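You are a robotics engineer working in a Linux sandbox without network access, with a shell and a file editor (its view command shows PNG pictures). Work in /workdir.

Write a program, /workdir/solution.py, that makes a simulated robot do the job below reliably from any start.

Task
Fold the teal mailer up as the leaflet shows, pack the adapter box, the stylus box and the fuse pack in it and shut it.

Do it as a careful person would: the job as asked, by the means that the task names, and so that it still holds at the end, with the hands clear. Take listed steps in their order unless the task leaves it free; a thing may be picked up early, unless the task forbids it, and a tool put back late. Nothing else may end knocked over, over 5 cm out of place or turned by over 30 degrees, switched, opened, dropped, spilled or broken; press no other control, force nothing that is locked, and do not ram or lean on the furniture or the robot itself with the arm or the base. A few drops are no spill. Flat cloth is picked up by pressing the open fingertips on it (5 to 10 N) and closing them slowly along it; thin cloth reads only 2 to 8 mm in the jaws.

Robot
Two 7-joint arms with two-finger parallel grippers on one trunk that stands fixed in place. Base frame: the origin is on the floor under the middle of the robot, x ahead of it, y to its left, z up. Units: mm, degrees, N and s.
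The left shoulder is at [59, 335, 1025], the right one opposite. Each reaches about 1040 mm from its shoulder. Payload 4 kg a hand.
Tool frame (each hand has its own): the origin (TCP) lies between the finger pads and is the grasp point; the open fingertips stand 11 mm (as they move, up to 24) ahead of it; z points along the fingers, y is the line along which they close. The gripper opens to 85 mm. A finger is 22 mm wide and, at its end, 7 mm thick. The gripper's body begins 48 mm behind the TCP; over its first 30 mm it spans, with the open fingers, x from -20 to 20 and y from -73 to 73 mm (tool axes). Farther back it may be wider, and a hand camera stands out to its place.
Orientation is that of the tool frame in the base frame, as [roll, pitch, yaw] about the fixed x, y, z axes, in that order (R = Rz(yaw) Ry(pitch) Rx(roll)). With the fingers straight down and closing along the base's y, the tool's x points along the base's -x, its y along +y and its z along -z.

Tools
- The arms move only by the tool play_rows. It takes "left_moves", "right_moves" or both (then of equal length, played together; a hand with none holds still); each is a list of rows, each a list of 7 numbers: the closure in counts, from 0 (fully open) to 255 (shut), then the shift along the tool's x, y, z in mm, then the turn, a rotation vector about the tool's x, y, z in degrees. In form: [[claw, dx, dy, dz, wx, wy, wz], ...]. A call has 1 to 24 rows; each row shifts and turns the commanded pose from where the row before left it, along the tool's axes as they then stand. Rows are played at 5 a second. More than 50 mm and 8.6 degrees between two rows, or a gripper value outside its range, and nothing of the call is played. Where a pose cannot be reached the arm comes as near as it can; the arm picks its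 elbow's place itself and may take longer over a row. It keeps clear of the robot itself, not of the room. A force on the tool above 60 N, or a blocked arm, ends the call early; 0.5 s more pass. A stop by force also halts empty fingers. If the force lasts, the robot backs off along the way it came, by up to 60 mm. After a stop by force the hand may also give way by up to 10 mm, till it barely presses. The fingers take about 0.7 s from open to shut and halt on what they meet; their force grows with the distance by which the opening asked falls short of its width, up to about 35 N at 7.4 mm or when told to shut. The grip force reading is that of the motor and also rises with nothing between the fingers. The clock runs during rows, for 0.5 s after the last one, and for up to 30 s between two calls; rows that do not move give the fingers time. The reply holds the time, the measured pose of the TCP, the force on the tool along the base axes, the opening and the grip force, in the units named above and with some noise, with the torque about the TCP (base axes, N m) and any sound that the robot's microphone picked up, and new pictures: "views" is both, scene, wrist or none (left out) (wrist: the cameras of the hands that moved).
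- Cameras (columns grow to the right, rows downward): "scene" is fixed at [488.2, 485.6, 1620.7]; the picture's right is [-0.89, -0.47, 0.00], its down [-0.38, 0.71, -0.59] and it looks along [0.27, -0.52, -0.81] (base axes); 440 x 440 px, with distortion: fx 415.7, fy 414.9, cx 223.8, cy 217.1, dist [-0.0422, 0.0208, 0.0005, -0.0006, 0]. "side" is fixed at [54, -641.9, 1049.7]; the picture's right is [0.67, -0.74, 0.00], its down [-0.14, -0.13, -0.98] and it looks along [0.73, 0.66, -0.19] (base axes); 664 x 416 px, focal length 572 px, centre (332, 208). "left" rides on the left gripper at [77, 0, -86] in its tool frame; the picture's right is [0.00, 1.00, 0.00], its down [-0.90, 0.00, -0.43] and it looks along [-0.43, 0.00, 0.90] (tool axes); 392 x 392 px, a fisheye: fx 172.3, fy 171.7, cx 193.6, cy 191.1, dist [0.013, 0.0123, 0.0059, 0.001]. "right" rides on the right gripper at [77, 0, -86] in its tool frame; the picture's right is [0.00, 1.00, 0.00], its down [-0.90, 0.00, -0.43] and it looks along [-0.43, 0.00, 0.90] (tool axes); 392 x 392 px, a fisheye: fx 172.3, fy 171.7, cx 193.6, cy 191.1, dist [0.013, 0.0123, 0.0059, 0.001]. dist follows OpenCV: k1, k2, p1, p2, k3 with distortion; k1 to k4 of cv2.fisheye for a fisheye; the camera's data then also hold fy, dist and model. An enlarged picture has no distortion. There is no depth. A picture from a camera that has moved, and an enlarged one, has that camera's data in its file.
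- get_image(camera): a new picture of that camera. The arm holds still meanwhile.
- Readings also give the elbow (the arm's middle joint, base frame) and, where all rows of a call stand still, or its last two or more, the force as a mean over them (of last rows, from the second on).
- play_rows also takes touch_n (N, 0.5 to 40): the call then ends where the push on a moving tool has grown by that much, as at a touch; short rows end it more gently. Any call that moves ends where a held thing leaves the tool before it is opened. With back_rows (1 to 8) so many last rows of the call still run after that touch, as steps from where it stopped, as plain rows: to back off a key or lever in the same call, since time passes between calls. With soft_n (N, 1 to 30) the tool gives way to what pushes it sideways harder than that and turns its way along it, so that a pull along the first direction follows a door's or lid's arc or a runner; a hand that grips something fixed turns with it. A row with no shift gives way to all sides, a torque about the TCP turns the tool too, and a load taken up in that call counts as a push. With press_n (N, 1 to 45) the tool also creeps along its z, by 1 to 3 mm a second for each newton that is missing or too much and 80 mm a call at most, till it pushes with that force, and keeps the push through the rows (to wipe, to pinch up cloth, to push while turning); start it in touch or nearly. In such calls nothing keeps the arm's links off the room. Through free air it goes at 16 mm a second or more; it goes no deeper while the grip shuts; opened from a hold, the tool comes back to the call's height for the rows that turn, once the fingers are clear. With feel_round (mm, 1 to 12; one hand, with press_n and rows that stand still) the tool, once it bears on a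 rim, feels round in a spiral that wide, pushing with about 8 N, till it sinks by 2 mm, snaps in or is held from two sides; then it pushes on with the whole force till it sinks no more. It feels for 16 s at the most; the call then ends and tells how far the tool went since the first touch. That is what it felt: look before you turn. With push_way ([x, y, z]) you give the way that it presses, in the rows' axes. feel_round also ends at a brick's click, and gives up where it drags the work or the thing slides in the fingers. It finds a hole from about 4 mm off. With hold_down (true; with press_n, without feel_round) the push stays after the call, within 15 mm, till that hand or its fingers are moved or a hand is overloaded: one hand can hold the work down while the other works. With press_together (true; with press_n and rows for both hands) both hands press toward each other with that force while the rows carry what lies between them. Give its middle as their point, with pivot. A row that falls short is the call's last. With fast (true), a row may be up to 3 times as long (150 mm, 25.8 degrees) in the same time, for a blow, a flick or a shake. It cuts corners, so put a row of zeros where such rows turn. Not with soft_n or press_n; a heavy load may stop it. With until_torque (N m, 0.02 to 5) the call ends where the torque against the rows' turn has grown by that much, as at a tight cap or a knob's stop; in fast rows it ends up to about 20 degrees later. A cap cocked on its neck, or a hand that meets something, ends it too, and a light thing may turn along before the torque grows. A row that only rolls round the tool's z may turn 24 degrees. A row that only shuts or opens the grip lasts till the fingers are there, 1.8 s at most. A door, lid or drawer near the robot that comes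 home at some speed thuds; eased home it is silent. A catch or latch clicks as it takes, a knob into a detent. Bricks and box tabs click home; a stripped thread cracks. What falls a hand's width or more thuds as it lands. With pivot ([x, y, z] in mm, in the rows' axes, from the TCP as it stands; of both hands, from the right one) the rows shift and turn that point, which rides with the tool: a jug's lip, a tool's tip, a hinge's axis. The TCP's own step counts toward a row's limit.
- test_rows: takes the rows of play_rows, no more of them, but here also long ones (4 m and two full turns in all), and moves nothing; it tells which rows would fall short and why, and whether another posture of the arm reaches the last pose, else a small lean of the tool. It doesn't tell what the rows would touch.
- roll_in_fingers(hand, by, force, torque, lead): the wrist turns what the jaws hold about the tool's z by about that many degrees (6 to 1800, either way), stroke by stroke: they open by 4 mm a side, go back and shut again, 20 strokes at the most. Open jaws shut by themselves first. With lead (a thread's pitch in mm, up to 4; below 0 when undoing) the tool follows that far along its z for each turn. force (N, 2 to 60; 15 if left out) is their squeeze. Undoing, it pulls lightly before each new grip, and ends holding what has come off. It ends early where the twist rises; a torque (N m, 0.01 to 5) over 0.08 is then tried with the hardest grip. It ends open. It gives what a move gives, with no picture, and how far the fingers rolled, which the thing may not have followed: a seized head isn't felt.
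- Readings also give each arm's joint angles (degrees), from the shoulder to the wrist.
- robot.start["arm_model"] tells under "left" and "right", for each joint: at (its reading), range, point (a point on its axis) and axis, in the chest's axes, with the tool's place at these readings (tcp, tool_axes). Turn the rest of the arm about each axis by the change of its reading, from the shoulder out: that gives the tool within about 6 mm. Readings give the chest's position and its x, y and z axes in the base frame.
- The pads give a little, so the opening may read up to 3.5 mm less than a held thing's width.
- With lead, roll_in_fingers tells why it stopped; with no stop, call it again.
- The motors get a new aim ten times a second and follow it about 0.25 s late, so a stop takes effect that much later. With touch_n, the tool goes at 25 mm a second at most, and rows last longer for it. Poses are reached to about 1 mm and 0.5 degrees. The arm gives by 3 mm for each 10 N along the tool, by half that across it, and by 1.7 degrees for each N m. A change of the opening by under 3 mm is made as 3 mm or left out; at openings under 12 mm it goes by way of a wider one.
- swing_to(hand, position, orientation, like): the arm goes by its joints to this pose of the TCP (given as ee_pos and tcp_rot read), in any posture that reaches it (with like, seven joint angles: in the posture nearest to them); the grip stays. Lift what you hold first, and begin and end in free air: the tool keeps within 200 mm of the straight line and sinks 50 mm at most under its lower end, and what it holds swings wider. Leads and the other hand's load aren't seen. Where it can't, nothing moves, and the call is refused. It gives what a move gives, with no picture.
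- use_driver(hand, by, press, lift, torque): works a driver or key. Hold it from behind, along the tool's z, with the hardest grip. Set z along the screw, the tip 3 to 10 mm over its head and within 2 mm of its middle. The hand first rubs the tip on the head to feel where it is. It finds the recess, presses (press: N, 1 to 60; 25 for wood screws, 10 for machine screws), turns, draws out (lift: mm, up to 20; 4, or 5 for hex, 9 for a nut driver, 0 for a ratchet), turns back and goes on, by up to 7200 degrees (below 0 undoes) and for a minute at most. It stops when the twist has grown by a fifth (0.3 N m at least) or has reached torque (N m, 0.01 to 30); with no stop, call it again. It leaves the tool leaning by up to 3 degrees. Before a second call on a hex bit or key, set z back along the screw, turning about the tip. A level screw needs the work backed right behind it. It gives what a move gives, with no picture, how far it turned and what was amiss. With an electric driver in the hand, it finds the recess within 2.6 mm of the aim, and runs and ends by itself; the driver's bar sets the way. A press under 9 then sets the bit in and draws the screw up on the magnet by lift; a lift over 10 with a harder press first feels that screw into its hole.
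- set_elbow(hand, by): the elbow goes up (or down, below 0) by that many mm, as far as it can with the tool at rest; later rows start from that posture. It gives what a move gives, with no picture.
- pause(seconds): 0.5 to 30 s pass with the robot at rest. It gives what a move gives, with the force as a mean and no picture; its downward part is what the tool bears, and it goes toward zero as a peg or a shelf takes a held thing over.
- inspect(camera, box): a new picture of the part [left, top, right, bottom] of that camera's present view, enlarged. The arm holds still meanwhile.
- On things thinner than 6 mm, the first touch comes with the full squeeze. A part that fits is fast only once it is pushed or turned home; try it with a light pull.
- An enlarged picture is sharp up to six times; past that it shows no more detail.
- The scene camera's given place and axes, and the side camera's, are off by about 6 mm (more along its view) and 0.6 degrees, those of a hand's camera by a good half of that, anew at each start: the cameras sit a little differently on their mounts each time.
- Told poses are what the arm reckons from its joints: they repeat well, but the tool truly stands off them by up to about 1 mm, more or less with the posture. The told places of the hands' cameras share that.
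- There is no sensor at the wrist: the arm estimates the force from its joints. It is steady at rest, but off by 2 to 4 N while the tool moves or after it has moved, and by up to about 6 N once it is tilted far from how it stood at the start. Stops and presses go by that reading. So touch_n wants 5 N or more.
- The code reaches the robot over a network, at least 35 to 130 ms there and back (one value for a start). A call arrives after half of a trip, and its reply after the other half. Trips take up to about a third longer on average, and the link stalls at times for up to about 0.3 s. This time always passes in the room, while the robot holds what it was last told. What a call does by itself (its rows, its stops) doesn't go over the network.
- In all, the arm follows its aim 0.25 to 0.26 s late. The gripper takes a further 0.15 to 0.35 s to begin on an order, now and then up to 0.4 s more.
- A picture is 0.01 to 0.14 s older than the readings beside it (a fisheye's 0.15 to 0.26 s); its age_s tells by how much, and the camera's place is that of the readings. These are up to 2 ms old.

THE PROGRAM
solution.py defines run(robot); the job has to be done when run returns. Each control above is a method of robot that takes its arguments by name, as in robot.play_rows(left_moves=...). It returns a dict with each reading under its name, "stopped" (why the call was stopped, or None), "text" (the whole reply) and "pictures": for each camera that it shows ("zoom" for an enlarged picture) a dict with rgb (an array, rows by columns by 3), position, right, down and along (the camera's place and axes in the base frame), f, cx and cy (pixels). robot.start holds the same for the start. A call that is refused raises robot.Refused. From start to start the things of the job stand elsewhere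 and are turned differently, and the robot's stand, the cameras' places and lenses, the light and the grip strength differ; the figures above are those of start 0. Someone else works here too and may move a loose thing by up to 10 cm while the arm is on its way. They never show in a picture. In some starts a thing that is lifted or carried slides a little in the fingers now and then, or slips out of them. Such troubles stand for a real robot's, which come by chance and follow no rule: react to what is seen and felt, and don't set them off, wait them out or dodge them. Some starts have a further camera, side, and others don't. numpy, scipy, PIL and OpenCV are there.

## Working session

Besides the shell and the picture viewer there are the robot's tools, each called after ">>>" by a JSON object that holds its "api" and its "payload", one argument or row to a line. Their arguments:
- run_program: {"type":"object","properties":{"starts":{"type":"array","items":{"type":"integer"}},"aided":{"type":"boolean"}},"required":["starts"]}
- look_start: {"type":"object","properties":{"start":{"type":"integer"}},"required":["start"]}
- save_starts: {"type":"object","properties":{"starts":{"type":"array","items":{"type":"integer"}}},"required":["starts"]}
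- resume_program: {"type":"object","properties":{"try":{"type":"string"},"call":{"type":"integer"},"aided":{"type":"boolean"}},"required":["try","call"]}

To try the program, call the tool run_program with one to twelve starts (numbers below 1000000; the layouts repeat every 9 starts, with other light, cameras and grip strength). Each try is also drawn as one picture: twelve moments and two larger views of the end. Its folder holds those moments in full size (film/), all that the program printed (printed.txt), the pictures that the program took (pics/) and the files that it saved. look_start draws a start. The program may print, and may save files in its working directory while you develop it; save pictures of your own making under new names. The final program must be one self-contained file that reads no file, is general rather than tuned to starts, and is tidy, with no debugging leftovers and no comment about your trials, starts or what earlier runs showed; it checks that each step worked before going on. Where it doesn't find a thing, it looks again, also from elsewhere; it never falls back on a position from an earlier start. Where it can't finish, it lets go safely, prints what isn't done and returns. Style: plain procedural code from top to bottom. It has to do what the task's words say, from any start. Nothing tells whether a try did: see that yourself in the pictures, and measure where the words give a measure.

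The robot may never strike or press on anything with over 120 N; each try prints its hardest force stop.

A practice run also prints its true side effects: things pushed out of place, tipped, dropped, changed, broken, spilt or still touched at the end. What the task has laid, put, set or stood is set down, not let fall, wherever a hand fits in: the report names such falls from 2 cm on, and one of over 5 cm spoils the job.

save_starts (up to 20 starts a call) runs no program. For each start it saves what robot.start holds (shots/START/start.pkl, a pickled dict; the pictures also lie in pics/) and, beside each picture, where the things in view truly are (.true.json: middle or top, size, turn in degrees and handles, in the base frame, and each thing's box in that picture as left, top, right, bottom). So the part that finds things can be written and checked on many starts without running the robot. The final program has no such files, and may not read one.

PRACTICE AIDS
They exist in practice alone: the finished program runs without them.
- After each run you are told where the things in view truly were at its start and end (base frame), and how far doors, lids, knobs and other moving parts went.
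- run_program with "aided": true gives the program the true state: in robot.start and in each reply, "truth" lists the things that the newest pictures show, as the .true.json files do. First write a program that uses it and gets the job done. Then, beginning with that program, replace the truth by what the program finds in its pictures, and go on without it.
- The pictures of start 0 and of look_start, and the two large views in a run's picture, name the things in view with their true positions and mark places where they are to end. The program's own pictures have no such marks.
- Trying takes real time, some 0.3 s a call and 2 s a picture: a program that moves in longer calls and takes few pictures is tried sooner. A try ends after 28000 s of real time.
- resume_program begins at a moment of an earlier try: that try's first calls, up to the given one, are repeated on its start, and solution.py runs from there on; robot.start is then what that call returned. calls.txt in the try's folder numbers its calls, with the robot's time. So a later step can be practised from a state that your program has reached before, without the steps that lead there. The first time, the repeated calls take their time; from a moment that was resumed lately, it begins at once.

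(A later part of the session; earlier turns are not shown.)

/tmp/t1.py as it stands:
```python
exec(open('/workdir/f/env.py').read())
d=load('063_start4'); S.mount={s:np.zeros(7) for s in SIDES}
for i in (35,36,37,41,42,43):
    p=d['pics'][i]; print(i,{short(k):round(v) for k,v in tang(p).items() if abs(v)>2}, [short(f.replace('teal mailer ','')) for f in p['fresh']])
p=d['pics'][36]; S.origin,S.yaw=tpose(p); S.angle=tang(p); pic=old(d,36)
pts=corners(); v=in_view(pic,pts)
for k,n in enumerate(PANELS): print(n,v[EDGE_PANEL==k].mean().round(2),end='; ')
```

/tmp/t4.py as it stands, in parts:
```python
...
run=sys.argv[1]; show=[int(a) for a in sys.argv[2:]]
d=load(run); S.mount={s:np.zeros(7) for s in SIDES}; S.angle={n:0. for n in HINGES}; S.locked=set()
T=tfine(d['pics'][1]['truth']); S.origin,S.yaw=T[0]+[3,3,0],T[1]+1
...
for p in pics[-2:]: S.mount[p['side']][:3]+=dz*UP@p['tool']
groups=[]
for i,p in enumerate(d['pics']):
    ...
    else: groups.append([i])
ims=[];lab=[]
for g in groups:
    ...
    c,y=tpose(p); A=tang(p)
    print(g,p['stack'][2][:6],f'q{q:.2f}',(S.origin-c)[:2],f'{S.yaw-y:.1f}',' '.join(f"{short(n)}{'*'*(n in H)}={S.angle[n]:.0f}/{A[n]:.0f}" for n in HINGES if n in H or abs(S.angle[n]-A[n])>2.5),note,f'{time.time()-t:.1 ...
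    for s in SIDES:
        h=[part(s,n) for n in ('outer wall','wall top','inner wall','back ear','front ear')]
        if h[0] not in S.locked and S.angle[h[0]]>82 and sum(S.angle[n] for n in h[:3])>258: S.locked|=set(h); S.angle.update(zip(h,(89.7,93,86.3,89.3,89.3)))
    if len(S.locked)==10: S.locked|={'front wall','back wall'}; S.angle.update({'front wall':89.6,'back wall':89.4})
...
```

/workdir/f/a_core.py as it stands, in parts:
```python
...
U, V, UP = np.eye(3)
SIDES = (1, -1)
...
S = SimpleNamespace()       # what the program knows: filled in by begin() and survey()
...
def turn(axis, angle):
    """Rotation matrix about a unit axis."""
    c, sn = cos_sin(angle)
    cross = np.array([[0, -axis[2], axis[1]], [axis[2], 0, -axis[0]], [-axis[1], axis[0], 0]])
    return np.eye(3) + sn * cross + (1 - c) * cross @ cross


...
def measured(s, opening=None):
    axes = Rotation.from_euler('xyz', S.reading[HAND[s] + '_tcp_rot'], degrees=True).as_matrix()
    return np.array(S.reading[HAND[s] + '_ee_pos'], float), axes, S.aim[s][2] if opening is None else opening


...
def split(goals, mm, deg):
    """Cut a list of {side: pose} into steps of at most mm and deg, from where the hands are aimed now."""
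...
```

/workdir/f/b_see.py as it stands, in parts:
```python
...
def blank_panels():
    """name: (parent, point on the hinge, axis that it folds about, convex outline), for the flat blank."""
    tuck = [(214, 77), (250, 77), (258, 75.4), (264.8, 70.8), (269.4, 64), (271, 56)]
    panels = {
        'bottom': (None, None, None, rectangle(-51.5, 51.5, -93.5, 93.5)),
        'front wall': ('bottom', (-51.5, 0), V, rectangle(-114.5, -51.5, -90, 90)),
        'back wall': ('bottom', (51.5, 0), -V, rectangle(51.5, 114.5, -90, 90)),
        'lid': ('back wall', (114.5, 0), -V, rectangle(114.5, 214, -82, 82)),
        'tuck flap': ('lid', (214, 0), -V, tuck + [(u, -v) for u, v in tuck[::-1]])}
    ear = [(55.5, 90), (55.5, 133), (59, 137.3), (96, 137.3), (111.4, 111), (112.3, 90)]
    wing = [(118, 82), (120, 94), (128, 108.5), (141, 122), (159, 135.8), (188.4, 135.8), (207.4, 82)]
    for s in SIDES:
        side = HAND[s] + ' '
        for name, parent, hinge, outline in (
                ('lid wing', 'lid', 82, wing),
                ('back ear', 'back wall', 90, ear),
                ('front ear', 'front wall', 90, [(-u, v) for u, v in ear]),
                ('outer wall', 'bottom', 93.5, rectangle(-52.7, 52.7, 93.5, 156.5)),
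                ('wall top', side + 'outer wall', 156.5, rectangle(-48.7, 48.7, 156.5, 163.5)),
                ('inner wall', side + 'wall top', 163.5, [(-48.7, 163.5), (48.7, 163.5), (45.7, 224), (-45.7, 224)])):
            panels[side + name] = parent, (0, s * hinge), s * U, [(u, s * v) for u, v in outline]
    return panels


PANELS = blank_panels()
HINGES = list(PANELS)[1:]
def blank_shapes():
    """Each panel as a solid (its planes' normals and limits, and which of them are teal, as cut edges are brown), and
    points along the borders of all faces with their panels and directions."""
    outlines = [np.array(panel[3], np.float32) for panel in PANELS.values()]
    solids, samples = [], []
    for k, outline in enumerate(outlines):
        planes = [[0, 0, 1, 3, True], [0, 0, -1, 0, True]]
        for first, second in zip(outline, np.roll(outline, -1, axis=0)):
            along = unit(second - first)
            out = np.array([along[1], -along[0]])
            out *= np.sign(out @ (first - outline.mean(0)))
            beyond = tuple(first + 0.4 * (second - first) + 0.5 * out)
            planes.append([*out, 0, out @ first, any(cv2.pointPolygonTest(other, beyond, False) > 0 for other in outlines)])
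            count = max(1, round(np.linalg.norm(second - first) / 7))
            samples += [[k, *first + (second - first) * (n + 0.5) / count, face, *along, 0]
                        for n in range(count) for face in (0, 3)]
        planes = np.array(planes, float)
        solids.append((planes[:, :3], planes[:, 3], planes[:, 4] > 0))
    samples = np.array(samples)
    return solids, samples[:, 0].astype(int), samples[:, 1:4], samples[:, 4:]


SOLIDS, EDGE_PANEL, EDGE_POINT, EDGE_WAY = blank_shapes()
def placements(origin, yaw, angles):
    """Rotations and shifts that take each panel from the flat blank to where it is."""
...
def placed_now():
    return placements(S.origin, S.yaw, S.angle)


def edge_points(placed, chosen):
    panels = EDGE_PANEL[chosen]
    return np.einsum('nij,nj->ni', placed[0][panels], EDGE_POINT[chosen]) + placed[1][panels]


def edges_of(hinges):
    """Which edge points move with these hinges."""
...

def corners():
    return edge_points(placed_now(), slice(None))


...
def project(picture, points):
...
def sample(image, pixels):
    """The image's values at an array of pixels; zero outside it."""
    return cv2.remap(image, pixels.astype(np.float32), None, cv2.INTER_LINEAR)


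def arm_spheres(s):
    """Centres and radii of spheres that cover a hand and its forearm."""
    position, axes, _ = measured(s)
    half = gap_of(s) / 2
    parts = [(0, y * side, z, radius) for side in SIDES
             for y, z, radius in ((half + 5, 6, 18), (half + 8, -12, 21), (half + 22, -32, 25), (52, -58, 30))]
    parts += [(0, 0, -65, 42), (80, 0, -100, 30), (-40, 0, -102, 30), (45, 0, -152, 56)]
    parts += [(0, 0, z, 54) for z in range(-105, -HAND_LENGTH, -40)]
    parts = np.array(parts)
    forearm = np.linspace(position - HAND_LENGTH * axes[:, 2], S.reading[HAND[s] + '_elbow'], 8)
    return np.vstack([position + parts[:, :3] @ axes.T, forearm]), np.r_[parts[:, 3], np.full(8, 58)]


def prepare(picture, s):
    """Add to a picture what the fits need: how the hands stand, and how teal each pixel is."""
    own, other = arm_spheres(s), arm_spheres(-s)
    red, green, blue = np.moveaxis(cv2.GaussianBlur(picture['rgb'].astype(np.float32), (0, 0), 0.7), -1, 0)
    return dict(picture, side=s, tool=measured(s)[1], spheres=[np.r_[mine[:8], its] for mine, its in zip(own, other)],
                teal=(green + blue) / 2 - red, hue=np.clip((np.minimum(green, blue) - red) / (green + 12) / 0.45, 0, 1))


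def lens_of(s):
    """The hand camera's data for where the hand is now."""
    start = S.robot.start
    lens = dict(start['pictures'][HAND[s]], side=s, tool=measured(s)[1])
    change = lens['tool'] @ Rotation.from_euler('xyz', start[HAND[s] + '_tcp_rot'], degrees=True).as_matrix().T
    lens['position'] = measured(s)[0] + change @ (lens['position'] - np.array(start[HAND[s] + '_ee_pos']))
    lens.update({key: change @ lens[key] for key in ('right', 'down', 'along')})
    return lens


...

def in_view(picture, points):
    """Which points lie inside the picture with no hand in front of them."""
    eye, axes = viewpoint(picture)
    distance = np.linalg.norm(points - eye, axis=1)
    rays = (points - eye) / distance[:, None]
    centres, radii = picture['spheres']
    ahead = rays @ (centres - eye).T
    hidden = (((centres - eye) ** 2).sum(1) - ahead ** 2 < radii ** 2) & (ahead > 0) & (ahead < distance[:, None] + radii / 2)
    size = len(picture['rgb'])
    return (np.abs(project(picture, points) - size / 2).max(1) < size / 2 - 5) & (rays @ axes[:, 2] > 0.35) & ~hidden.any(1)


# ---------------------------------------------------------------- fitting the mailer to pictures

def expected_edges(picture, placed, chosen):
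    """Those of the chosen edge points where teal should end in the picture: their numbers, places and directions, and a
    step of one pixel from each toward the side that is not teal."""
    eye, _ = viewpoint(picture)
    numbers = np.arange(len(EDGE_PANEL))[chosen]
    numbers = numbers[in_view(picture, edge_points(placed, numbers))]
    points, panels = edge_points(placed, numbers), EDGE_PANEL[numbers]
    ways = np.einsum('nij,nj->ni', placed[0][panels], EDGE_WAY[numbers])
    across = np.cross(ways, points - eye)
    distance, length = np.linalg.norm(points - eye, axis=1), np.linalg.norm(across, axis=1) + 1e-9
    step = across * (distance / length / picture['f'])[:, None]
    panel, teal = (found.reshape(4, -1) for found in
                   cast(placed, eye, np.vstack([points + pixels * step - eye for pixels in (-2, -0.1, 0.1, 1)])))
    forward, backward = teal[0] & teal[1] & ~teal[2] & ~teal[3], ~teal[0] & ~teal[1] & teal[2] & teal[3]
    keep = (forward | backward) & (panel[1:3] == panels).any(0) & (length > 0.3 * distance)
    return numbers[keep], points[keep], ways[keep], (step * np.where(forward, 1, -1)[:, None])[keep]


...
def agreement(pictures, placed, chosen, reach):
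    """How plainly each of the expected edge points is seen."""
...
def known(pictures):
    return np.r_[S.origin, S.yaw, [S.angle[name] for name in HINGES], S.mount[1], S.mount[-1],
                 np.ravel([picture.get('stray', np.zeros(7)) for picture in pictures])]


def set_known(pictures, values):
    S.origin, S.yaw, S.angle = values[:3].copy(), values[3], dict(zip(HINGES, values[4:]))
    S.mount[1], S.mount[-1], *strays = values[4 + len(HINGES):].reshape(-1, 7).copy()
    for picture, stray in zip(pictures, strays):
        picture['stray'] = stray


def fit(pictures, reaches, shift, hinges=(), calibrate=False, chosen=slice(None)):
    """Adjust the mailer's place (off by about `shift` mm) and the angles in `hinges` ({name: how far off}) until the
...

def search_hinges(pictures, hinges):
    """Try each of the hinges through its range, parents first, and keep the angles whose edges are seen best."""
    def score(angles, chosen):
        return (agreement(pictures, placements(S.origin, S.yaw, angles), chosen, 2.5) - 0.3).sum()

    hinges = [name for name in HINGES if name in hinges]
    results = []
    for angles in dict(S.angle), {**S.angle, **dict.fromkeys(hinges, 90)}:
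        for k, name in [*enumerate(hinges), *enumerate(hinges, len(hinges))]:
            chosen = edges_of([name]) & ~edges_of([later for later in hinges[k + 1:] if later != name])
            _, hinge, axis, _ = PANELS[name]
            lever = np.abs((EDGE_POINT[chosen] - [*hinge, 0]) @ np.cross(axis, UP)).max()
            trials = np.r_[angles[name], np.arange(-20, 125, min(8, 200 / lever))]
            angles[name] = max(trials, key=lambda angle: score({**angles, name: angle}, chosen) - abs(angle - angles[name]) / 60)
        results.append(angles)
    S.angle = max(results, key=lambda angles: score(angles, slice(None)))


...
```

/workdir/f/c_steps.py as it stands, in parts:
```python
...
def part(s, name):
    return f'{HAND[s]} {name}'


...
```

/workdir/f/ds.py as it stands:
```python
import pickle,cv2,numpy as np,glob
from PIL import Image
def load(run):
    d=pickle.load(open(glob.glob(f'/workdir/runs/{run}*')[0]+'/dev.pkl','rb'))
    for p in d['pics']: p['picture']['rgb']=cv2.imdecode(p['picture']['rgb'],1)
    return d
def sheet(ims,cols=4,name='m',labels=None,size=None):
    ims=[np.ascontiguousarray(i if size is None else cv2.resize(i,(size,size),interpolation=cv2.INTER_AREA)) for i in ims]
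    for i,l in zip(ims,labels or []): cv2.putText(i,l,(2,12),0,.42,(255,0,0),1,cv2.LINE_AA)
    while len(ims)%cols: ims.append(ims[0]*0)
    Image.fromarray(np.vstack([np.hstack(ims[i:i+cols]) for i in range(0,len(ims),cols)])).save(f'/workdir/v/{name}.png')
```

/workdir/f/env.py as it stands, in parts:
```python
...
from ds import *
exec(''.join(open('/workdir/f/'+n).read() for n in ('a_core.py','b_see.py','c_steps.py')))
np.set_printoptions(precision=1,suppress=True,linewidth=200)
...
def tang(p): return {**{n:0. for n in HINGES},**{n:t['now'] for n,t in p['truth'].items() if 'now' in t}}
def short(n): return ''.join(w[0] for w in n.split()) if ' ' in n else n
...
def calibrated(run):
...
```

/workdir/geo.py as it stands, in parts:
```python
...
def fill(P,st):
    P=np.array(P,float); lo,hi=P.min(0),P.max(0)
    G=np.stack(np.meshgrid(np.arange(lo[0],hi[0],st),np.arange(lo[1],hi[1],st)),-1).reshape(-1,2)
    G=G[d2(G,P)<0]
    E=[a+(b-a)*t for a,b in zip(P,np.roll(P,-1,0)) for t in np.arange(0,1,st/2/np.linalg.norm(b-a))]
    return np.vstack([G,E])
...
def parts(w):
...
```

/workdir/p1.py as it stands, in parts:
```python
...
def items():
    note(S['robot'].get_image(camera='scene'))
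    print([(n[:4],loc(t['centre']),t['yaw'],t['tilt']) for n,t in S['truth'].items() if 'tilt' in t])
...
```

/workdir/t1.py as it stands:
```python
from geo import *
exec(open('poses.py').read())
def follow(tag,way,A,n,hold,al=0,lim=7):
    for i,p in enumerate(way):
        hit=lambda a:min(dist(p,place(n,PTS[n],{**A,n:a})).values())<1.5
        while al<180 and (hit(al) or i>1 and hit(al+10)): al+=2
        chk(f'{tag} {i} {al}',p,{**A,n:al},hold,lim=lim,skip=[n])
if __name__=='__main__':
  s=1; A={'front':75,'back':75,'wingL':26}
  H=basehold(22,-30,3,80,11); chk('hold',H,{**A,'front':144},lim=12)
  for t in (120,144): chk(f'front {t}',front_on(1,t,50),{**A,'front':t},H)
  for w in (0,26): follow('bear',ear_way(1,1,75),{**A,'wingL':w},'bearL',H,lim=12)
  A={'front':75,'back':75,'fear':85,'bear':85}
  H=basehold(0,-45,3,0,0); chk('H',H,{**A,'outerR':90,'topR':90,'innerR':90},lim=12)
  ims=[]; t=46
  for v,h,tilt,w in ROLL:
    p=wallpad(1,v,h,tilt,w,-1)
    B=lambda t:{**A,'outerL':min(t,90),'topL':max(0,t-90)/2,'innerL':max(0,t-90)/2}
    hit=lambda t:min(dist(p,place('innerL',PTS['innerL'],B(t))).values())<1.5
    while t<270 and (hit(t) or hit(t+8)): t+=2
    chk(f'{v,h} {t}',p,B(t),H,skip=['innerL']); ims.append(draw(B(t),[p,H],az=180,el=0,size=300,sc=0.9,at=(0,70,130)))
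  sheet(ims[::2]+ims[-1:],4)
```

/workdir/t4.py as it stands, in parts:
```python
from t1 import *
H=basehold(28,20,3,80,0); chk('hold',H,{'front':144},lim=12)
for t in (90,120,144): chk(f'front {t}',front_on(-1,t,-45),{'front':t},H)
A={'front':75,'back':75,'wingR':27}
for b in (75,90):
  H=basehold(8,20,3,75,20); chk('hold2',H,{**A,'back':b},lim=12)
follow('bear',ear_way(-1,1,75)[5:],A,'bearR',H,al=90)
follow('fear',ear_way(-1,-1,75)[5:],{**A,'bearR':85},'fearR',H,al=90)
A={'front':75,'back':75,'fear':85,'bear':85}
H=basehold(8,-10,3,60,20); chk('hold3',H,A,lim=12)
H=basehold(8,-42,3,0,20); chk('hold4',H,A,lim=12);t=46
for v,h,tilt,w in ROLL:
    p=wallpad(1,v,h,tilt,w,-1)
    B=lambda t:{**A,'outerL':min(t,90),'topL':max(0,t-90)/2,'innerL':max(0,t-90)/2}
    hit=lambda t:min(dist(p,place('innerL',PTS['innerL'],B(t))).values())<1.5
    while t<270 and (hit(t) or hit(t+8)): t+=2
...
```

View /workdir/v/m.png

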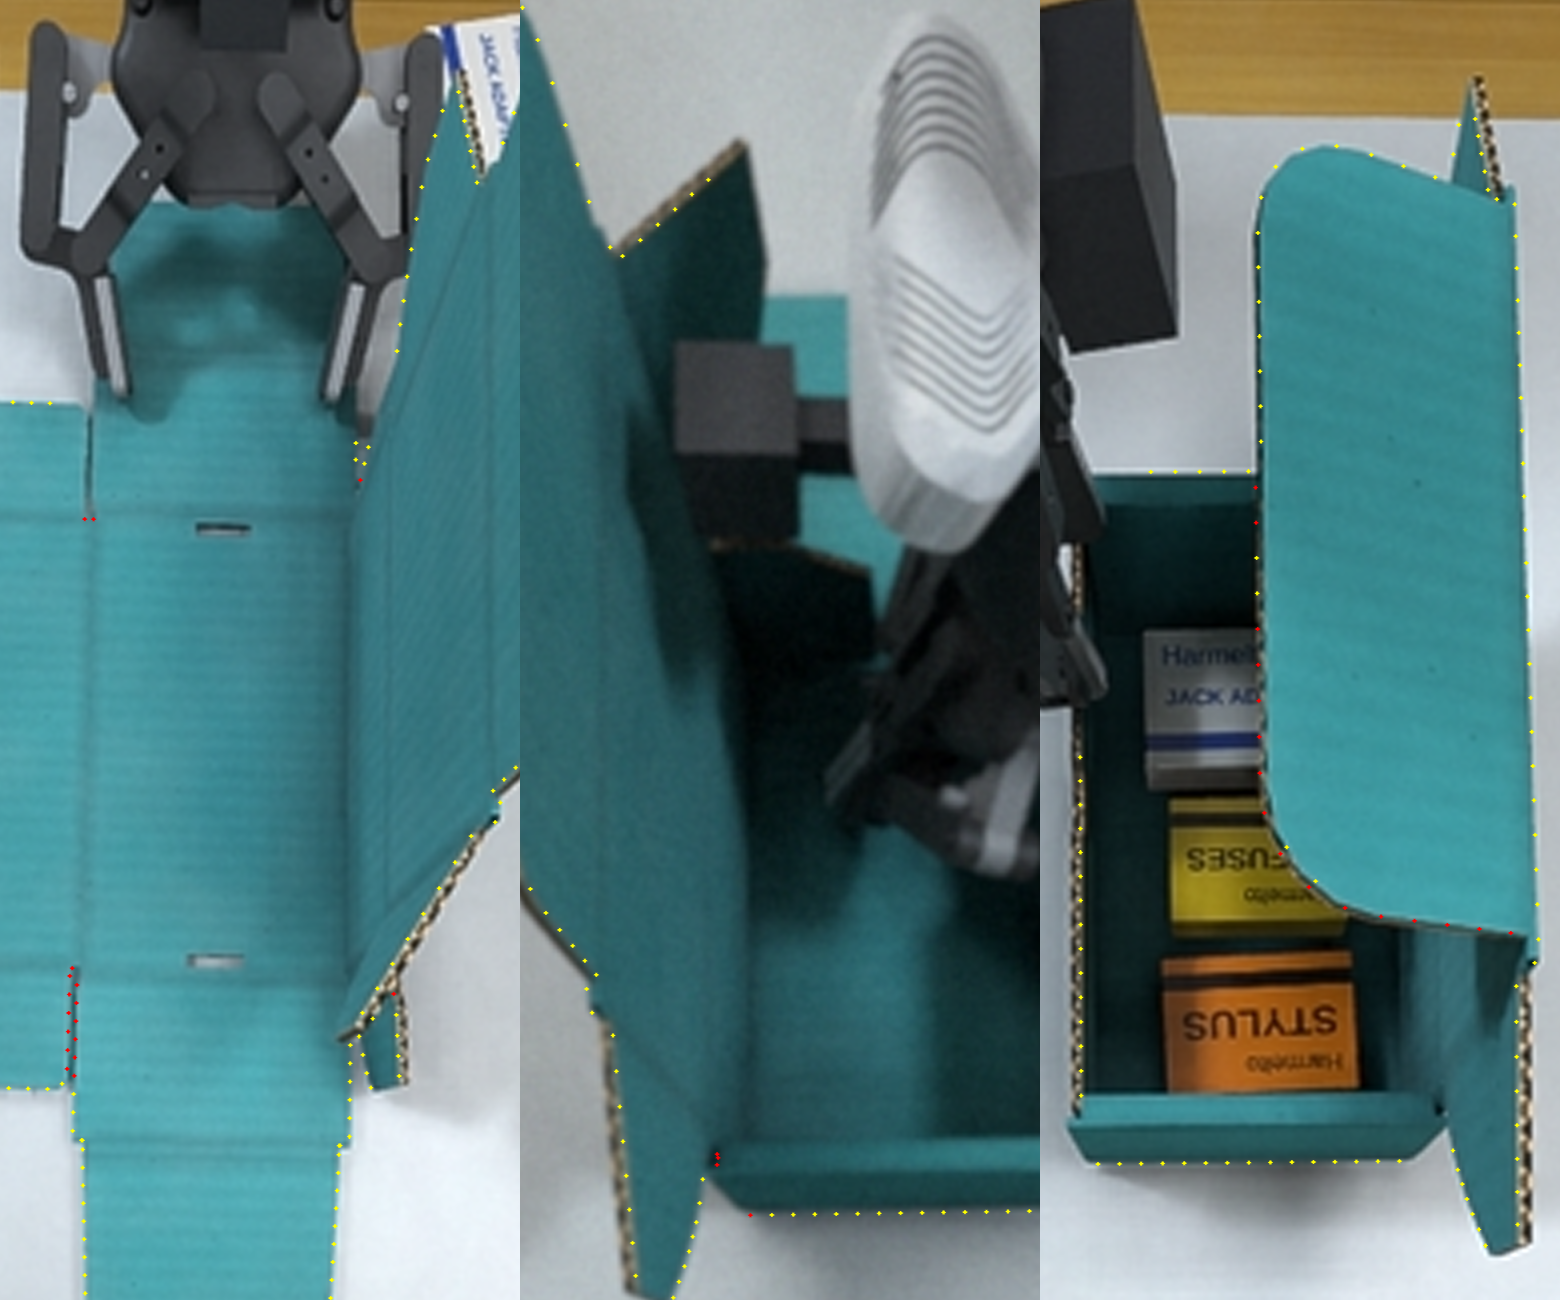

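```bash
cd /workdir/f; python3 - <<'E'
s=open('b_see.py').read()
a=s.index('def prepare('); b=s.index('def lens_of')
s=s[:a]+'''def fill(picture, outlines):
    """The pixels covered by convex outlines in space."""
    mask = np.zeros(picture['rgb'].shape[:2], np.uint8)
    for outline in outlines:
        pixels = np.clip(project(picture, outline), -2000, 2000)
        cv2.fillConvexPoly(mask, cv2.convexHull(np.round(16 * pixels).astype(np.int32)), 1, shift=4)
    return mask > 0


def prepare(picture, s):
    """Add to a picture how teal each pixel is, and which pixels are clear of the hands."""
    picture = dict(picture, side=s, tool=measured(s)[1])
    ball = np.array([turn(UP, azimuth) @ turn(V, rise) @ U for azimuth in range(0, 360, 30) for rise in range(-75, 76, 30)])
    outlines = [centre + radius * ball for centre, radius in arm_spheres(s)[:8] + arm_spheres(-s)]
    hands = fill(picture, [outline for outline in outlines if ((outline - picture['position']) @ picture['along']).min() > 5])
    red, green, blue = np.moveaxis(cv2.GaussianBlur(picture['rgb'].astype(np.float32), (0, 0), 0.7), -1, 0)
    return dict(picture, clear=np.pad(~hands[4:-4, 4:-4], 4).astype(np.float32), teal=(green + blue) / 2 - red,
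                hue=np.clip((np.minimum(green, blue) - red) / (green + 12) / 0.45, 0, 1))


'''+s[b:]
s=s.replace('''    """Centres and radii of spheres that cover a hand and its forearm."""''','''    """Centre and radius of spheres that cover a hand and its forearm; the first eight cover the fingers."""''')
s=s.replace('''    parts = np.array(parts)
''','').replace('''    return np.vstack([position + parts[:, :3] @ axes.T, forearm]), np.r_[parts[:, 3], np.full(8, 58)]''','''    return [(position + axes @ part[:3], part[3]) for part in parts] + [(point, 58) for point in forearm]''')
a=s.index('def in_view('); b=s.index('# ---------------------------------------------------------------- fitting')
s=s[:a]+'''def in_view(picture, points):
    """Which points lie inside the picture and clear of the hands."""
    return sample(picture['clear'], project(picture, points)[None])[0] > 0.9


'''+s[b:]
s=s.replace('''def corners():
    return edge_points(placed_now(), slice(None))
''','''def outlines(placed):
    return [np.c_[panel[3], np.full(len(panel[3]), 1.5)] @ rotation.T + shift
            for panel, rotation, shift in zip(PANELS.values(), *placed)]


def corners():
    return np.vstack(outlines(placed_now()))
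''')
s=s.replace("    outlines = [centre + radius * ball","    balls = [centre + radius * ball").replace("[outline for outline in outlines if ((outline - picture['position'])","[points for points in balls if ((points - picture['position'])")
s=s.replace("def fill(picture, outlines):\n    \"\"\"The pixels covered by convex outlines in space.\"\"\"","def fill(picture, shapes):\n    \"\"\"The pixels covered by convex shapes, each given by its corners.\"\"\"").replace("    for outline in outlines:\n        pixels = np.clip(project(picture, outline), -2000, 2000)\n        cv2.fillConvexPoly(mask, cv2.convexHull(np.round(16 * pixels).astype(np.int32)), 1, shift=4)",
"    pixels = np.round(16 * np.clip(project(picture, np.vstack(shapes)), -2000, 2000)).astype(np.int32)\n    for shape in np.split(pixels, np.cumsum([len(shape) for shape in shapes])[:-1]):\n        cv2.fillConvexPoly(mask, cv2.convexHull(shape), 1, shift=4)")
s=s.replace("    outlines = [np.array(panel[3], np.float32) for panel in PANELS.values()]","    flat = [np.array(panel[3], np.float32) for panel in PANELS.values()]").replace("for k, outline in enumerate(outlines):","for k, outline in enumerate(flat):").replace("for other in outlines)])","for other in flat)])")
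a=s.index('def search_hinges(')
s=s[:a]+'''def likeness(pictures, angles, chosen=slice(None)):
    """How well the mailer at these angles explains the pictures: by the teal that it covers and by its edges."""
    placed = placements(S.origin, S.yaw, angles)
    covered = sum(((picture['hue'] - 0.5) * picture['clear'])[fill(picture, outlines(placed))].sum() for picture in pictures)
    return covered / 12 + (agreement(pictures, placed, chosen, 3) - 0.4).sum()


def sweep_hinges(pictures, hinges):
    """Try each of the hinges through its range, parents first, and leave it where it explains the pictures best."""
    for name in [name for name in HINGES if name in hinges] * min(2, len(hinges)):
        chosen, now = edges_of([name]), S.angle[name]
        _, hinge, axis, _ = PANELS[name]
        lever = np.abs((EDGE_POINT[chosen] - [*hinge, 0]) @ np.cross(axis, UP)).max()
        S.angle[name] = max([now, *np.arange(-20, 125, 300 / lever)],
                            key=lambda angle: likeness(pictures, {**S.angle, name: angle}, chosen) - abs(angle - now) / 60)


def track(pictures, hinges):
    """Follow the mailer from where it was last seen.  Gives the share of its expected edges that are seen."""
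    fit(pictures, (8, 4), 3, chosen=~edges_of(hinges))
    loose = {name: 6 if name in hinges else 1.5 for name in HINGES if name not in S.locked}
    before, results = known(pictures), []
    for start in ({}, dict.fromkeys(hinges, 90))[:1 + (len(hinges) > 1)]:
        set_known(pictures, before)
        S.angle.update(start)
        sweep_hinges(pictures, hinges)
        fit(pictures, (5, 3, 2), 3, loose)
        results.append((likeness(pictures, S.angle), known(pictures)))
    set_known(pictures, max(results, key=lambda result: result[0])[1])
    return np.mean(agreement(pictures, placed_now(), slice(None), 1.5) > 0.4)
'''
open('b_see.py','w').write(s)
E
python3 - <<'E'
s=open('/tmp/t4.py').read()
a=s.index('d=load(run)'); b=s.index('groups=[]')
s=s[:a]+'d=calibrated(run)\n'+s[b:]
s=s.replace("    keep=","    if 'back wall' in H and 'lid' in H and tang(p)['back wall']>60: H=tuple(n for n in H if n!='lid')\n    keep=")
s=s.replace("if n in H or abs(S.angle[n]-A[n])>2.5)","if n in H or abs(S.angle[n]-A[n]-prev.get(n,0))>2.5)").replace("    for s in SIDES:\n        h=","    prev={n:S.angle[n]-A[n] if n in H or abs(S.angle[n]-A[n]-prev.get(n,0))>2.5 else prev.get(n,0) for n in HINGES}\n    for s in SIDES:\n        h=").replace("ims=[];lab=[]","ims=[];lab=[];prev={}")
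open('/tmp/t4.py','w').write(s)
E
python3 /tmp/t4.py 063_start4
```

```text
[15, 16] repeat q0.88 [-0.7  0.4] -0.6   0.6s
[17, 18] repeat q0.88 [-0.4  0.1] -0.2  LOST 0.08 2.2s
[19] hold q0.87 [-0.4  0.2] -0.2   0.5s
[20] hold q0.85 [0.1 0.1] -0.3   0.5s
[21] lift_l q0.87 [-0.8 -0.2] -0.3   0.6s
[22] repeat q0.87 [-0.5  0.2] -0.4 bw*=32/31 lid*=-1/1 rlw*=28/28  8.7s
[23] repeat q0.87 [0.1 0.3] -0.4 bw*=87/86 lbe=1/-13 rlw*=29/29 rbe=0/-12  5.2s
[24] repeat q0.94 [0.4 0.1] -0.2 fw*=86/86 lfe=1/-11 rfe=0/-11  0.5s
[25] hold q0.88 [-0.4  0.4] -0.1   0.4s
[26] hold q0.93 [0.1 0.3] -0.1   0.4s
[27] repeat q0.94 [-0.2  0.3] -0.1 bw*=83/83 rbe*=87/88  5.0s
[28] repeat q0.97 [-0.6  0.1] -0.1 fw*=87/86 rfe*=88/85  1.9s
[29] hold q0.91 [-0.3  0.4] 0.1   0.4s
[30] hold q0.92 [-0.1  1. ] 0.1 lid=1/-1  0.4s
[31] repeat q0.97 [0.2 0.3] -0.7 bw*=84/86 lbe*=92/88  4.7s
[32] repeat q0.99 [-0.1 -0. ] -0.6 fw*=88/86 lfe*=88/89  1.4s
[33] hold q0.98 [ 0.1 -0. ] -0.7   0.3s
[34] hold q0.98 [-0.1  0.7] -0.7   0.4s
[35] repeat q0.98 [-0.5  0.7] -0.5 low*=-1/0 lwt*=-12/2 liw*=37/24  3.1s
[36] repeat q0.84 [-0.   0.7] -0.4 low*=53/83 lwt*=30/38 liw*=0/75  3.6s
[37] repeat q0.60 [-4.1 -0. ] -0.5 bw=85/88 low*=116/90 lwt*=89/94 liw*=98/86  3.8s
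[38] hold q1.00 [-0.  -0.5] -0.5 lbe=89/89 low=90/90 lwt=93/94 liw=86/86  0.4s
[39] hold q0.99 [ 0.4 -0.6] -0.6   0.4s
[40] repeat q0.99 [0.  0.1] -0.5 rlw*=-2/-4  0.5s
[41] repeat q0.99 [ 0.  -0.5] -0.6 row*=1/-0 rwt*=-20/4 riw*=44/23  3.9s
[42] repeat q0.98 [-0.9  0.1] -0.6 row*=53/84 rwt*=35/35 riw*=61/74  4.1s
[43] repeat q0.88 [-1.2  0.1] -0.6 rfe=88/89 row*=95/90 rwt*=2/93 riw*=64/86  4.5s
[45] put_in q0.89 [-0.4 -0. ] -0.6   0.5s
[46, 47] pack q0.90 [-0.4 -0.1] -0.6 bw=88/89  0.6s
[51, 52] pack q0.85 [0.1 0.1] -0.6   0.6s
[56, 57] pack q0.89 [ 0. -0.] -0.6   0.6s
[61] put_in q0.95 [0.2 0.1] -0.6   0.4s
[62, 63] pack q0.92 [ 0.1 -0. ] -0.6   0.6s
[67] put_in q0.87 [-0.  -1.2] -0.5   0.4s
[68, 69] pack q0.91 [-0.  -0.2] -0.6   0.6s
[72] hold q0.96 [ 0.1 -0.3] -0.6   0.5s
[73] hold q0.95 [ 1.2 -0.3] -0.6   0.4s
[74] repeat q0.83 [1.6 0.4] -0.6 lid*=2/1 tf*=69/70  3.5s
[75] repeat q0.85 [ 0.6 -0.1] -0.7 lid*=-2/-1 rlw*=88/87  3.8s
[76] hold q0.80 [ 0.5 -0.9] -0.6   0.4s
[77] hold q0.78 [ 0.7 -1.3] -0.5   0.4s
[78] repeat q0.79 [ 0.6 -0.6] -0.3 lid*=-2/-1 llw*=85/87  3.6s
[79] hold q0.83 [ 0.3 -0.5] -0.3   0.4s
[80] hold q0.83 [ 0.3 -1.6] -0.3 rbe=87/90  0.3s
[81] repeat q0.80 [-0.7 -1.5] -0.1 lid*=89/91 tf*=90/88  3.6s
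```

```bash
cd /workdir/f; python3 - <<'E'
s=open('b_see.py').read()
a=s.index('def sweep_hinges(')
s=s[:a]+'''def sweep_hinges(pictures, ranges):
    """Try hinges through {name: (from, to)}, parents first, and leave each where it explains the pictures best."""
    for name in [name for name in HINGES if name in ranges] * min(2, len(ranges)):
        chosen, now = edges_of([name]), S.angle[name]
        _, hinge, axis, _ = PANELS[name]
        lever = np.abs((EDGE_POINT[chosen] - [*hinge, 0]) @ np.cross(axis, UP)).max()
        S.angle[name] = max([now, *np.arange(*ranges[name], 300 / lever)],
                            key=lambda angle: likeness(pictures, {**S.angle, name: angle}, chosen) - abs(angle - now) / 30)


def share_seen(pictures, chosen=slice(None), least=25):
    """The share of the expected edge points that are seen; not a number where fewer than `least` are in view."""
    plain = agreement(pictures, placed_now(), chosen, 1.5)
    return np.mean(plain > 0.4) if len(plain) >= least else np.nan


def track(pictures, expected):
    """Follow the mailer from where it was last seen, after a step that should have set hinges to {name: angle}.
    Tells whether the pictures bear the result out."""
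    def refine(turned):
        fit(pictures, (5, 3, 2), 3, {name: 6 if name in turned else 1.5 for name in HINGES if name not in S.locked})
        return likeness(pictures, S.angle), known(pictures)

    fit(pictures, (8, 4), 3, chosen=~edges_of(expected))
    before = known(pictures)
    sweep_hinges(pictures, {name: (min(S.angle[name], angle) - 12, max(S.angle[name], angle) + 12)
                            for name, angle in expected.items()})
    results = [refine(expected)]
    if expected:
        set_known(pictures, before)
        S.angle.update(expected)
        results.append(refine(expected))
    set_known(pictures, max(results, key=lambda result: result[0])[1])
    amiss = [name for k, name in enumerate(HINGES, 1)
             if name not in S.locked and share_seen(pictures, EDGE_PANEL == k, 8) < 0.3]
    if 0 < len(amiss) < 6:
        S.amiss = amiss
        sweep_hinges(pictures, dict.fromkeys(amiss, (-20, 100)))
        refine(amiss)
    return share_seen(pictures)
'''
s=s.replace("for pixels in (-2, -0.1, 0.1, 1)","for pixels in (-2, -0.1, 0.1, 1.6)")
open('b_see.py','w').write(s)

s=open('/tmp/t4.py').read()
s=s.replace("    if 'back wall' in H and 'lid' in H and tang(p)['back wall']>60: H=tuple(n for n in H if n!='lid')\n","""    A=tang(p); S.amiss=[]
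    if H and H[0]=='back wall': H={'back wall':86,**{part(s,'back ear'):-12 for s in SIDES}} if A['back wall']>60 else {'back wall':32,H[2]:28}
    elif H and H[0]=='front wall': H={'front wall':86,**{part(s,'front ear'):-11 for s in SIDES}}
    elif H and 'ear' in H[0]: H={H[0]:88,H[1]:S.angle[H[1]]}
    elif H and 'outer' in H[0]: H={H[2]:24} if A[H[0]]<10 else {'front wall':89,'back wall':88,H[0]:90,H[1]:93,H[2]:86}
    elif H and 'wing' in H[0]: H={H[0]:-3} if len(H)==1 else {H[0]:87}
    elif H and H[0]=='tuck flap': H={H[0]:69}
    elif H: H={'lid':90,'tuck flap':89}
    else: H={}
""").replace("note=''","note=' '.join(short(n)+'?' for n in S.amiss)")
open('/tmp/t4.py','w').write(s)
E
(python3 /tmp/t4.py 063_start4 > /tmp/o4 &  python3 /tmp/t4.py 063_start6 > /tmp/o6; wait); python3 /tmp/t4.py 063_start0 > /tmp/o0; for f in 4 6 0; do echo == $f; cat /tmp/o$f | grep -v "hold q0.[89].*[0-9]   0\.[0-9]s" | grep -v "p[au].* q0.[89].*[0-9]   0\.[0-9]s"; done
```

```text
== 4
[15, 16] repeat q0.91 [-0.7  0.4] -0.6   1.4s
[17, 18] repeat q0.91 [-0.4  0.1] -0.2  LOST 0.09 3.7s
[21] lift_l q0.90 [-0.8 -0.3] -0.3   0.7s
[22] repeat q0.90 [-0.5  0.3] -0.4 bw*=32/31 rlw*=28/28  2.2s
[23] repeat q0.90 [0.2 0.3] -0.4 bw*=87/86 lbe*=-13/-13 rbe*=-13/-12  2.6s
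[24] repeat q1.00 [0.3 0.2] -0.2 fw*=87/86 lfe*=1/-11 rfe*=-10/-11  1.5s
[25] hold q1.00 [-0.4  0.4] -0.1   0.6s
[27] repeat q0.97 [-0.2  0.4] -0.1 bw*=83/83 rbe*=87/88  1.3s
[28] repeat q0.97 [-0.5  0.1] -0.1 fw*=86/86 rfe*=88/85  0.9s
[31] repeat q0.97 [0.1 0.2] -0.7 bw*=85/86 lbe*=91/88  1.4s
[32] repeat q0.99 [-0.  -0.1] -0.6 fw*=88/86 lfe*=88/89  1.1s
[35] repeat q0.98 [-0.5  0.8] -0.5 liw*=26/24  1.0s
[36] repeat q0.85 [-0.3  0.6] -0.4 fw*=88/86 bw*=84/85 lbe=82/88 low*=54/83 lwt*=2/38 liw*=27/75 lbe? 2.8s
[37] repeat q0.94 [-0.6 -0.2] -0.4 fw*=90/88 bw*=87/88 low*=90/90 lwt*=93/94 liw*=86/86  1.6s
[38] hold q1.00 [ 0.2 -0.6] -0.5 lbe=89/89  0.3s
[39] hold q1.00 [ 0.6 -0.6] -0.6   0.3s
[40] repeat q0.99 [0.2 0.1] -0.6 rlw*=-3/-4  0.8s
[41] repeat q0.99 [ 0.2 -0.4] -0.6 rwt=-0/4 riw*=27/23  0.9s
[42] repeat q0.86 [0.5 0.1] -0.6 fw*=90/90 bw*=89/89 row*=56/84 rwt*=1/35 riw*=60/74  2.4s
[43] repeat q0.94 [-0.5  0.1] -0.6 fw*=90/90 bw*=89/89 rfe=88/89 row*=94/90 rwt*=-2/93 riw*=58/86  2.1s
[68, 69] pack q0.90 [ 0.5 -0.1] -0.6 rbe=94/89 rbe? 1.2s
[72] hold q1.00 [ 0.6 -0.2] -0.6   0.5s
[74] repeat q0.96 [1.6 0.5] -0.6 tf*=69/70  0.7s
[75] repeat q0.89 [1.4 0.2] -0.8 rlw*=88/87  0.8s
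[77] hold q0.78 [ 1.3 -1.1] -0.5   0.4s
[78] repeat q0.80 [ 1.2 -0.7] -0.3 llw*=85/87  0.9s
[81] repeat q0.81 [-0.3 -1.5] -0.1 lid*=89/91 tf*=89/88  1.5s
== 6
[12, 13] repeat q0.87 [-1.1  0.6] -0.2  LOST 0.10 4.4s
[14, 15] repeat q0.92 [-1.4  0.4] -0.2   1.2s
[19, 20] repeat q0.92 [-1.3  0.4] -0.2   1.2s
[23] lift_l q0.89 [-1.7 -0.3] -0.3   0.6s
[24] repeat q0.93 [-0.5 -0.3] -0.6 bw*=32/32 llw*=29/28  2.1s
[25] repeat q0.96 [-0.5 -0.4] -0.7 bw*=86/86 lbe*=-13/-13 rbe*=-14/-13  2.5s
[26] repeat q0.98 [-1.   0.4] -0.6 fw*=87/86 lfe*=-11/-11 rfe*=-10/-11  1.4s
[29] repeat q0.99 [-1.3  0.8] -0.5 bw*=84/85 lbe*=91/89  1.5s
[30] repeat q0.99 [-1.2 -0.3] 0.2 fw*=86/85 lfe*=87/88  1.1s
[33] repeat q0.99 [-0.6 -0.1] -0.1 bw*=85/85 rbe*=87/88  1.5s
[34] repeat q1.00 [-0.9 -0.1] -0.3 fw*=87/86 rfe*=89/87  1.2s
[35] hold q1.00 [-1.   0.4] -0.2   0.5s
[36] hold q1.00 [-1.1  0.3] -0.2   0.5s
[37] repeat q0.99 [-0.4 -0.5] -0.6 riw*=24/25  0.9s
[38] repeat q0.98 [-1.3  1.6] -0.2 fw*=90/88 bw*=87/88 row*=90/90 rwt*=93/92 riw*=86/87  2.5s
[41] repeat q0.98 [-0.8  0. ] 0.1 llw*=-3/-4  0.8s
[42] repeat q0.99 [-0.9 -0. ] 0.2 lwt=-0/6 liw*=28/21  0.9s
[43] repeat q0.98 [-2.  -0.8] 0.2 fw*=91/90 bw*=89/89 low*=52/83 lwt*=33/38 liw*=66/76  2.2s
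[44] repeat q0.96 [-1.4 -0.4] 0.2 fw*=90/89 bw*=88/89 low*=90/90 lwt*=93/94 liw*=86/86  1.7s
[46] put_in q0.95 [-0.1  0.2] 0.1 lbe=89/89  0.4s
[53, 54] pack q1.00 [-0.3 -0.2] 0.2   0.5s
[64, 65] pack q1.00 [-0.3 -0.3] 0.2   0.4s
[70] repeat q0.93 [ 0.4 -0.7] 0.0 fw=90/91 tf*=68/69  0.6s
[71] repeat q0.90 [ 1.3 -1.4] 0.3 llw*=88/87  0.6s
[74] repeat q0.89 [1.3 0.2] 0.0 rlw*=86/86  0.5s
[77] repeat q0.66 [-0.5  1.1] -0.2 lid*=99/91 tf*=68/89 rlw=86/89  1.4s
== 0
[12, 13] repeat q0.91 [-1.5  0.6] 0.1   0.6s
[16] lift_l q0.90 [-0.9  0.7] 0.0   0.6s
[17] repeat q0.89 [-1.9  0.2] 0.3 bw*=31/31 rlw*=29/29  1.9s
[18] repeat q0.89 [-1.1 -0.2] -0.6 bw*=86/86 lbe*=-12/-12 rbe*=-12/-12  1.6s
[19] repeat q0.99 [-1.1 -0.3] -0.1 fw*=87/86 lfe*=-11/-11 rfe*=-11/-10  1.3s
[22] repeat q0.99 [-1.7  0.2] -0.2 bw*=84/84 rbe*=86/86  1.3s
[23] repeat q0.99 [-1.6 -0.2] -0.3 fw*=88/86 rfe*=92/89  1.2s
[24] hold q1.00 [-1.7 -0.2] -0.3   0.5s
[25] hold q1.00 [-0.9  0. ] -0.3   0.5s
[26] repeat q0.99 [-1.2 -0.2] -0.2 bw*=84/84 lbe*=89/87  1.4s
[27] repeat q0.99 [-2.1 -0.4] -0.0 fw*=87/86 lfe*=86/87  1.2s
[30] repeat q0.99 [-1.3  0. ] 0.2 lwt=0/4 liw*=26/23  0.8s
[31] repeat q0.89 [-3.5 -1.7] 0.2 fw*=94/88 bw*=87/88 low*=95/90 lwt*=54/93 liw*=25/86  2.4s
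[32] hold q0.99 [-2.7  0. ] 0.3 fw=91/88 low=92/90  0.5s
[33] hold q1.00 [-1.8 -0.3] 0.1   0.4s
[34] repeat q0.99 [-1.  -0.7] 0.1 rlw*=-3/-3  0.9s
[35] repeat q1.00 [-2.3 -0.3] 0.0 rwt=0/4 riw*=27/23  1.0s
[36] repeat q0.89 [-2.   0.1] -0.3 fw*=93/91 bw*=88/89 rbe=85/89 row*=55/82 rwt*=-2/37 riw*=31/75  2.2s
[37] repeat q0.98 [-1.1  0.9] -0.2 fw*=92/90 bw*=89/89 liw=-21/87 row*=92/90 rwt*=40/93 riw*=31/86 liw? 2.5s
[40, 41] pack q0.86 [-0.   0.7] -0.4 riw=-4/86 riw? 1.3s
[45, 46] pack q0.83 [0.7 0.7] -0.4 row=89/90  0.8s
[50] put_in q0.96 [0.7 1. ] -0.4 fw=89/90 riw=1/86 riw? 1.0s
[56, 57] pack q0.84 [1.5 0.8] -0.3 bw=91/89  0.7s
[61] put_in q0.89 [ 1.6 -1.2] -0.3 liw=-15/87 liw? 1.0s
[62, 63] pack q0.79 [1.4 1. ] -0.3 low=89/90  0.6s
[68] repeat q0.96 [2.9 0.7] -0.5 lid=-3/0 tf*=70/70 riw=5/86 riw? 1.5s
[69] repeat q0.89 [2.1 1.3] -0.6 rlw*=88/88  1.1s
[70] hold q0.79 [ 2.5 -0.7] -0.4 rfe=68/90 rfe? 0.9s
[71] hold q0.88 [ 2.8 -0.8] -0.3 liw=-5/87 liw? 1.0s
[72] repeat q0.90 [ 3.  -0.9] -0.3 llw*=86/87  1.2s
[74] hold q0.91 [ 3. -1.] -0.4 row=87/90  0.4s
[75] repeat q0.91 [-0.4 -1.2] 0.0 lid*=90/91 tf*=89/88 rbe=75/90 rbe? 2.0s
```

```bash
cd /workdir/f; python3 - <<'E'
s=open('b_see.py').read()
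s=s.replace("""    def refine(turned):
        fit(pictures, (5, 3, 2), 3, {name: 6 if name in turned else 1.5 for name in HINGES if name not in S.locked})
        return likeness(pictures, S.angle), known(pictures)
""","""    def refine(turned, favour=0):
        fit(pictures, (5, 3, 2), 3, {name: 4 if name in turned else 1.5 for name in HINGES if name not in S.locked})
        return likeness(pictures, S.angle) + favour, known(pictures)
""").replace("        results.append(refine(expected))\n","        results.append(refine(expected, favour=12))\n        S.margin = results[1][0] - 12 - results[0][0]\n").replace("max(S.angle[name], angle) + 12)","min(max(S.angle[name], angle) + 12, 94))").replace("(-20, 100)","(-20, 94)")
open('b_see.py','w').write(s)
s=open('/tmp/t4.py').read()
s=s.replace("note=' '.join(short(n)+'?' for n in S.amiss)","note=' '.join(short(n)+'?' for n in S.amiss)+(f' m{S.margin:.0f}' if H else '')")
s=s.replace("if h[0] not in S.locked and S.angle[h[0]]>82 and sum(S.angle[n] for n in h[:3])>258","if h[0] not in S.locked and S.angle[h[0]]>80")
open('/tmp/t4.py','w').write(s)
E
(python3 /tmp/t4.py 063_start4 > /tmp/o4 &  python3 /tmp/t4.py 063_start6 > /tmp/o6; wait); python3 /tmp/t4.py 063_start0 > /tmp/o0; for f in 4 6 0; do echo == $f; cat /tmp/o$f | awk '/low\*/{f=1} /row\*/{f=1} f' | grep -v "hold q[01].[089].*[0-9]   0\.[0-9]s" | grep -v "pack q[01].[089].*[0-9]   0\.[0-9]s";  grep -o "m-\?[0-9]* " /tmp/o$f | tr -d '\n'; echo; done
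```

```text
== 4
[36] repeat q0.85 [-0.5  0.6] -0.4 fw*=88/86 bw*=84/85 lbe=82/88 low*=55/83 lwt*=2/38 liw*=26/75 lbe? m-66 2.9s
[37] repeat q0.93 [-0.6 -0.2] -0.4 fw*=90/88 bw*=87/88 low*=90/90 lwt*=93/94 liw*=86/86  m-8 2.0s
[38] hold q1.00 [ 0.2 -0.6] -0.6 lbe=89/89  0.5s
[40] repeat q1.00 [0.2 0.1] -0.6 rlw*=-3/-4  m-0 0.8s
[41] repeat q0.99 [ 0.2 -0.3] -0.6 rwt=0/4 riw*=26/23  m0 0.7s
[42] repeat q0.88 [0. 0.] -0.6 fw*=91/90 bw*=88/89 row*=56/84 rwt*=0/35 riw*=26/74  m-67 1.9s
[43] repeat q0.97 [-0.4  0.1] -0.6 fw*=90/90 bw*=89/89 rfe=88/89 row*=90/90 rwt*=93/93 riw*=86/86  m1 1.8s
[45] put_in q0.99 [0.9 0.1] -0.6   0.3s
[61] put_in q0.99 [0.8 0.1] -0.6   0.2s
[67] put_in q0.93 [0.8 0.4] -0.5   0.3s
[74] repeat q0.96 [2.  0.6] -0.5 tf*=68/70  m3 0.6s
[75] repeat q0.88 [2.  0.4] -0.8 rlw*=88/87  m0 0.6s
[78] repeat q0.85 [ 2.1 -0.3] -0.5 llw*=86/87  m0 0.6s
[81] repeat q0.57 [ 0.5 -1.4] -0.1 lid*=90/91 tf*=89/88 llw=86/89 LOST 0.57 2.7s
m0 m1 m2 m0 m8 m-0 m-1 m-0 m-66 m-8 m-0 m0 m-67 m1 m3 m0 m0 
== 6
[38] repeat q0.98 [-1.3  1.6] -0.2 fw*=90/88 bw*=87/88 row*=90/90 rwt*=93/92 riw*=86/87  m-0 2.2s
[41] repeat q0.98 [-0.8 -0. ] 0.1 llw*=-3/-4  m0 0.7s
[42] repeat q0.99 [-1.  -0.2] 0.2 lwt=0/6 liw*=26/21  m-0 0.8s
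[43] repeat q0.88 [-1.6 -0.8] 0.2 fw*=90/90 bw*=89/89 low*=54/83 lwt*=2/38 liw*=27/76  m-62 2.2s
[44] repeat q0.95 [-1.2 -0.4] 0.2 fw*=90/89 bw*=89/89 low*=90/90 lwt*=93/94 liw*=86/86  m-0 1.8s
[46] put_in q0.95 [-0.1  0.2] 0.1   0.2s
[52] put_in q0.98 [-0.2  0.3] 0.2   0.3s
[63] put_in q0.98 [-0.2 -0.7] 0.2   0.3s
[70] repeat q0.92 [ 0.3 -0.7] 0.0 tf*=68/69  m3 0.5s
[71] repeat q0.90 [ 1.3 -1.4] 0.3 llw*=88/87  m0 0.6s
[74] repeat q0.90 [1.3 0.2] 0.0 rlw*=86/86  m2 0.7s
[76] hold q0.93 [1.  0.1] 0.1 lbe=89/90  0.3s
[77] repeat q0.66 [-0.5  1.1] -0.2 lid*=90/91 tf*=89/89 rlw=86/89  m-1 1.4s
m0 m1 m0 m-0 m0 m-0 m9 m0 m-0 m0 m-0 m-62 m-0 m3 m0 m2 m-1 
== 0
[31] repeat q0.95 [-2.4 -1.6] 0.2 fw*=90/88 bw*=87/88 lfe=86/89 low*=90/90 lwt*=93/93 liw*=86/86  m-1 2.1s
[32] hold q1.00 [-1.8 -0.7] 0.0 lfe=89/89  0.3s
[34] repeat q0.99 [-0.7 -1. ] 0.0 rlw*=-3/-3  m-0 0.8s
[35] repeat q0.99 [-2.  -0.5] -0.0 rwt=1/4 riw*=27/23  m-0 0.8s
[36] repeat q0.89 [-1.6 -0.4] -0.3 fw*=92/91 bw*=88/89 rbe=86/89 row*=56/82 rwt*=1/37 riw*=27/75  m-67 1.5s
[37] repeat q0.99 [-1.3 -0.1] -0.3 fw*=91/90 bw*=89/89 row*=91/90 rwt*=93/93 riw*=86/86  m-1 1.6s
[39] put_in q0.99 [-0.1 -0. ] -0.4 rbe=89/89  0.3s
[50] put_in q0.99 [-0.2  0. ] -0.4   0.2s
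[61] put_in q1.00 [ 0.3 -0.2] -0.3   0.3s
[68] repeat q0.94 [1.6 0.5] -0.5 tf*=68/70  m1 0.6s
[69] repeat q0.87 [1.2 1.3] -0.6 rlw*=88/88  m0 0.6s
[72] repeat q0.91 [ 1.3 -0.9] -0.4 llw*=87/87  m-0 0.6s
[74] hold q0.92 [ 1.1 -1.1] -0.4 rfe=89/90  0.3s
[75] repeat q0.64 [-0.6 -1. ] 0.0 lid*=90/91 tf*=89/88  m-0 1.2s
m-0 m-0 m2 m-1 m8 m0 m-0 m-0 m-1 m-0 m-0 m-67 m-1 m1 m0 m-0 m-0 
```

```bash
cd /workdir/f; cat > /tmp/s2.py <<'E'
import sys,pickle; sys.path.insert(0,'/workdir/f')
from ds import *
ims=[];lab=[]
for k in range(18):
    d=pickle.load(open(f'/workdir/shots/{k}/start.pkl','rb'))
    ims.append(d['pictures']['scene']['rgb']); lab.append(str(k))
sheet(ims[:9]+ims[9:12],4,labels=lab,size=400)
E
python3 /tmp/s2.py
```

```text
(no output)
```

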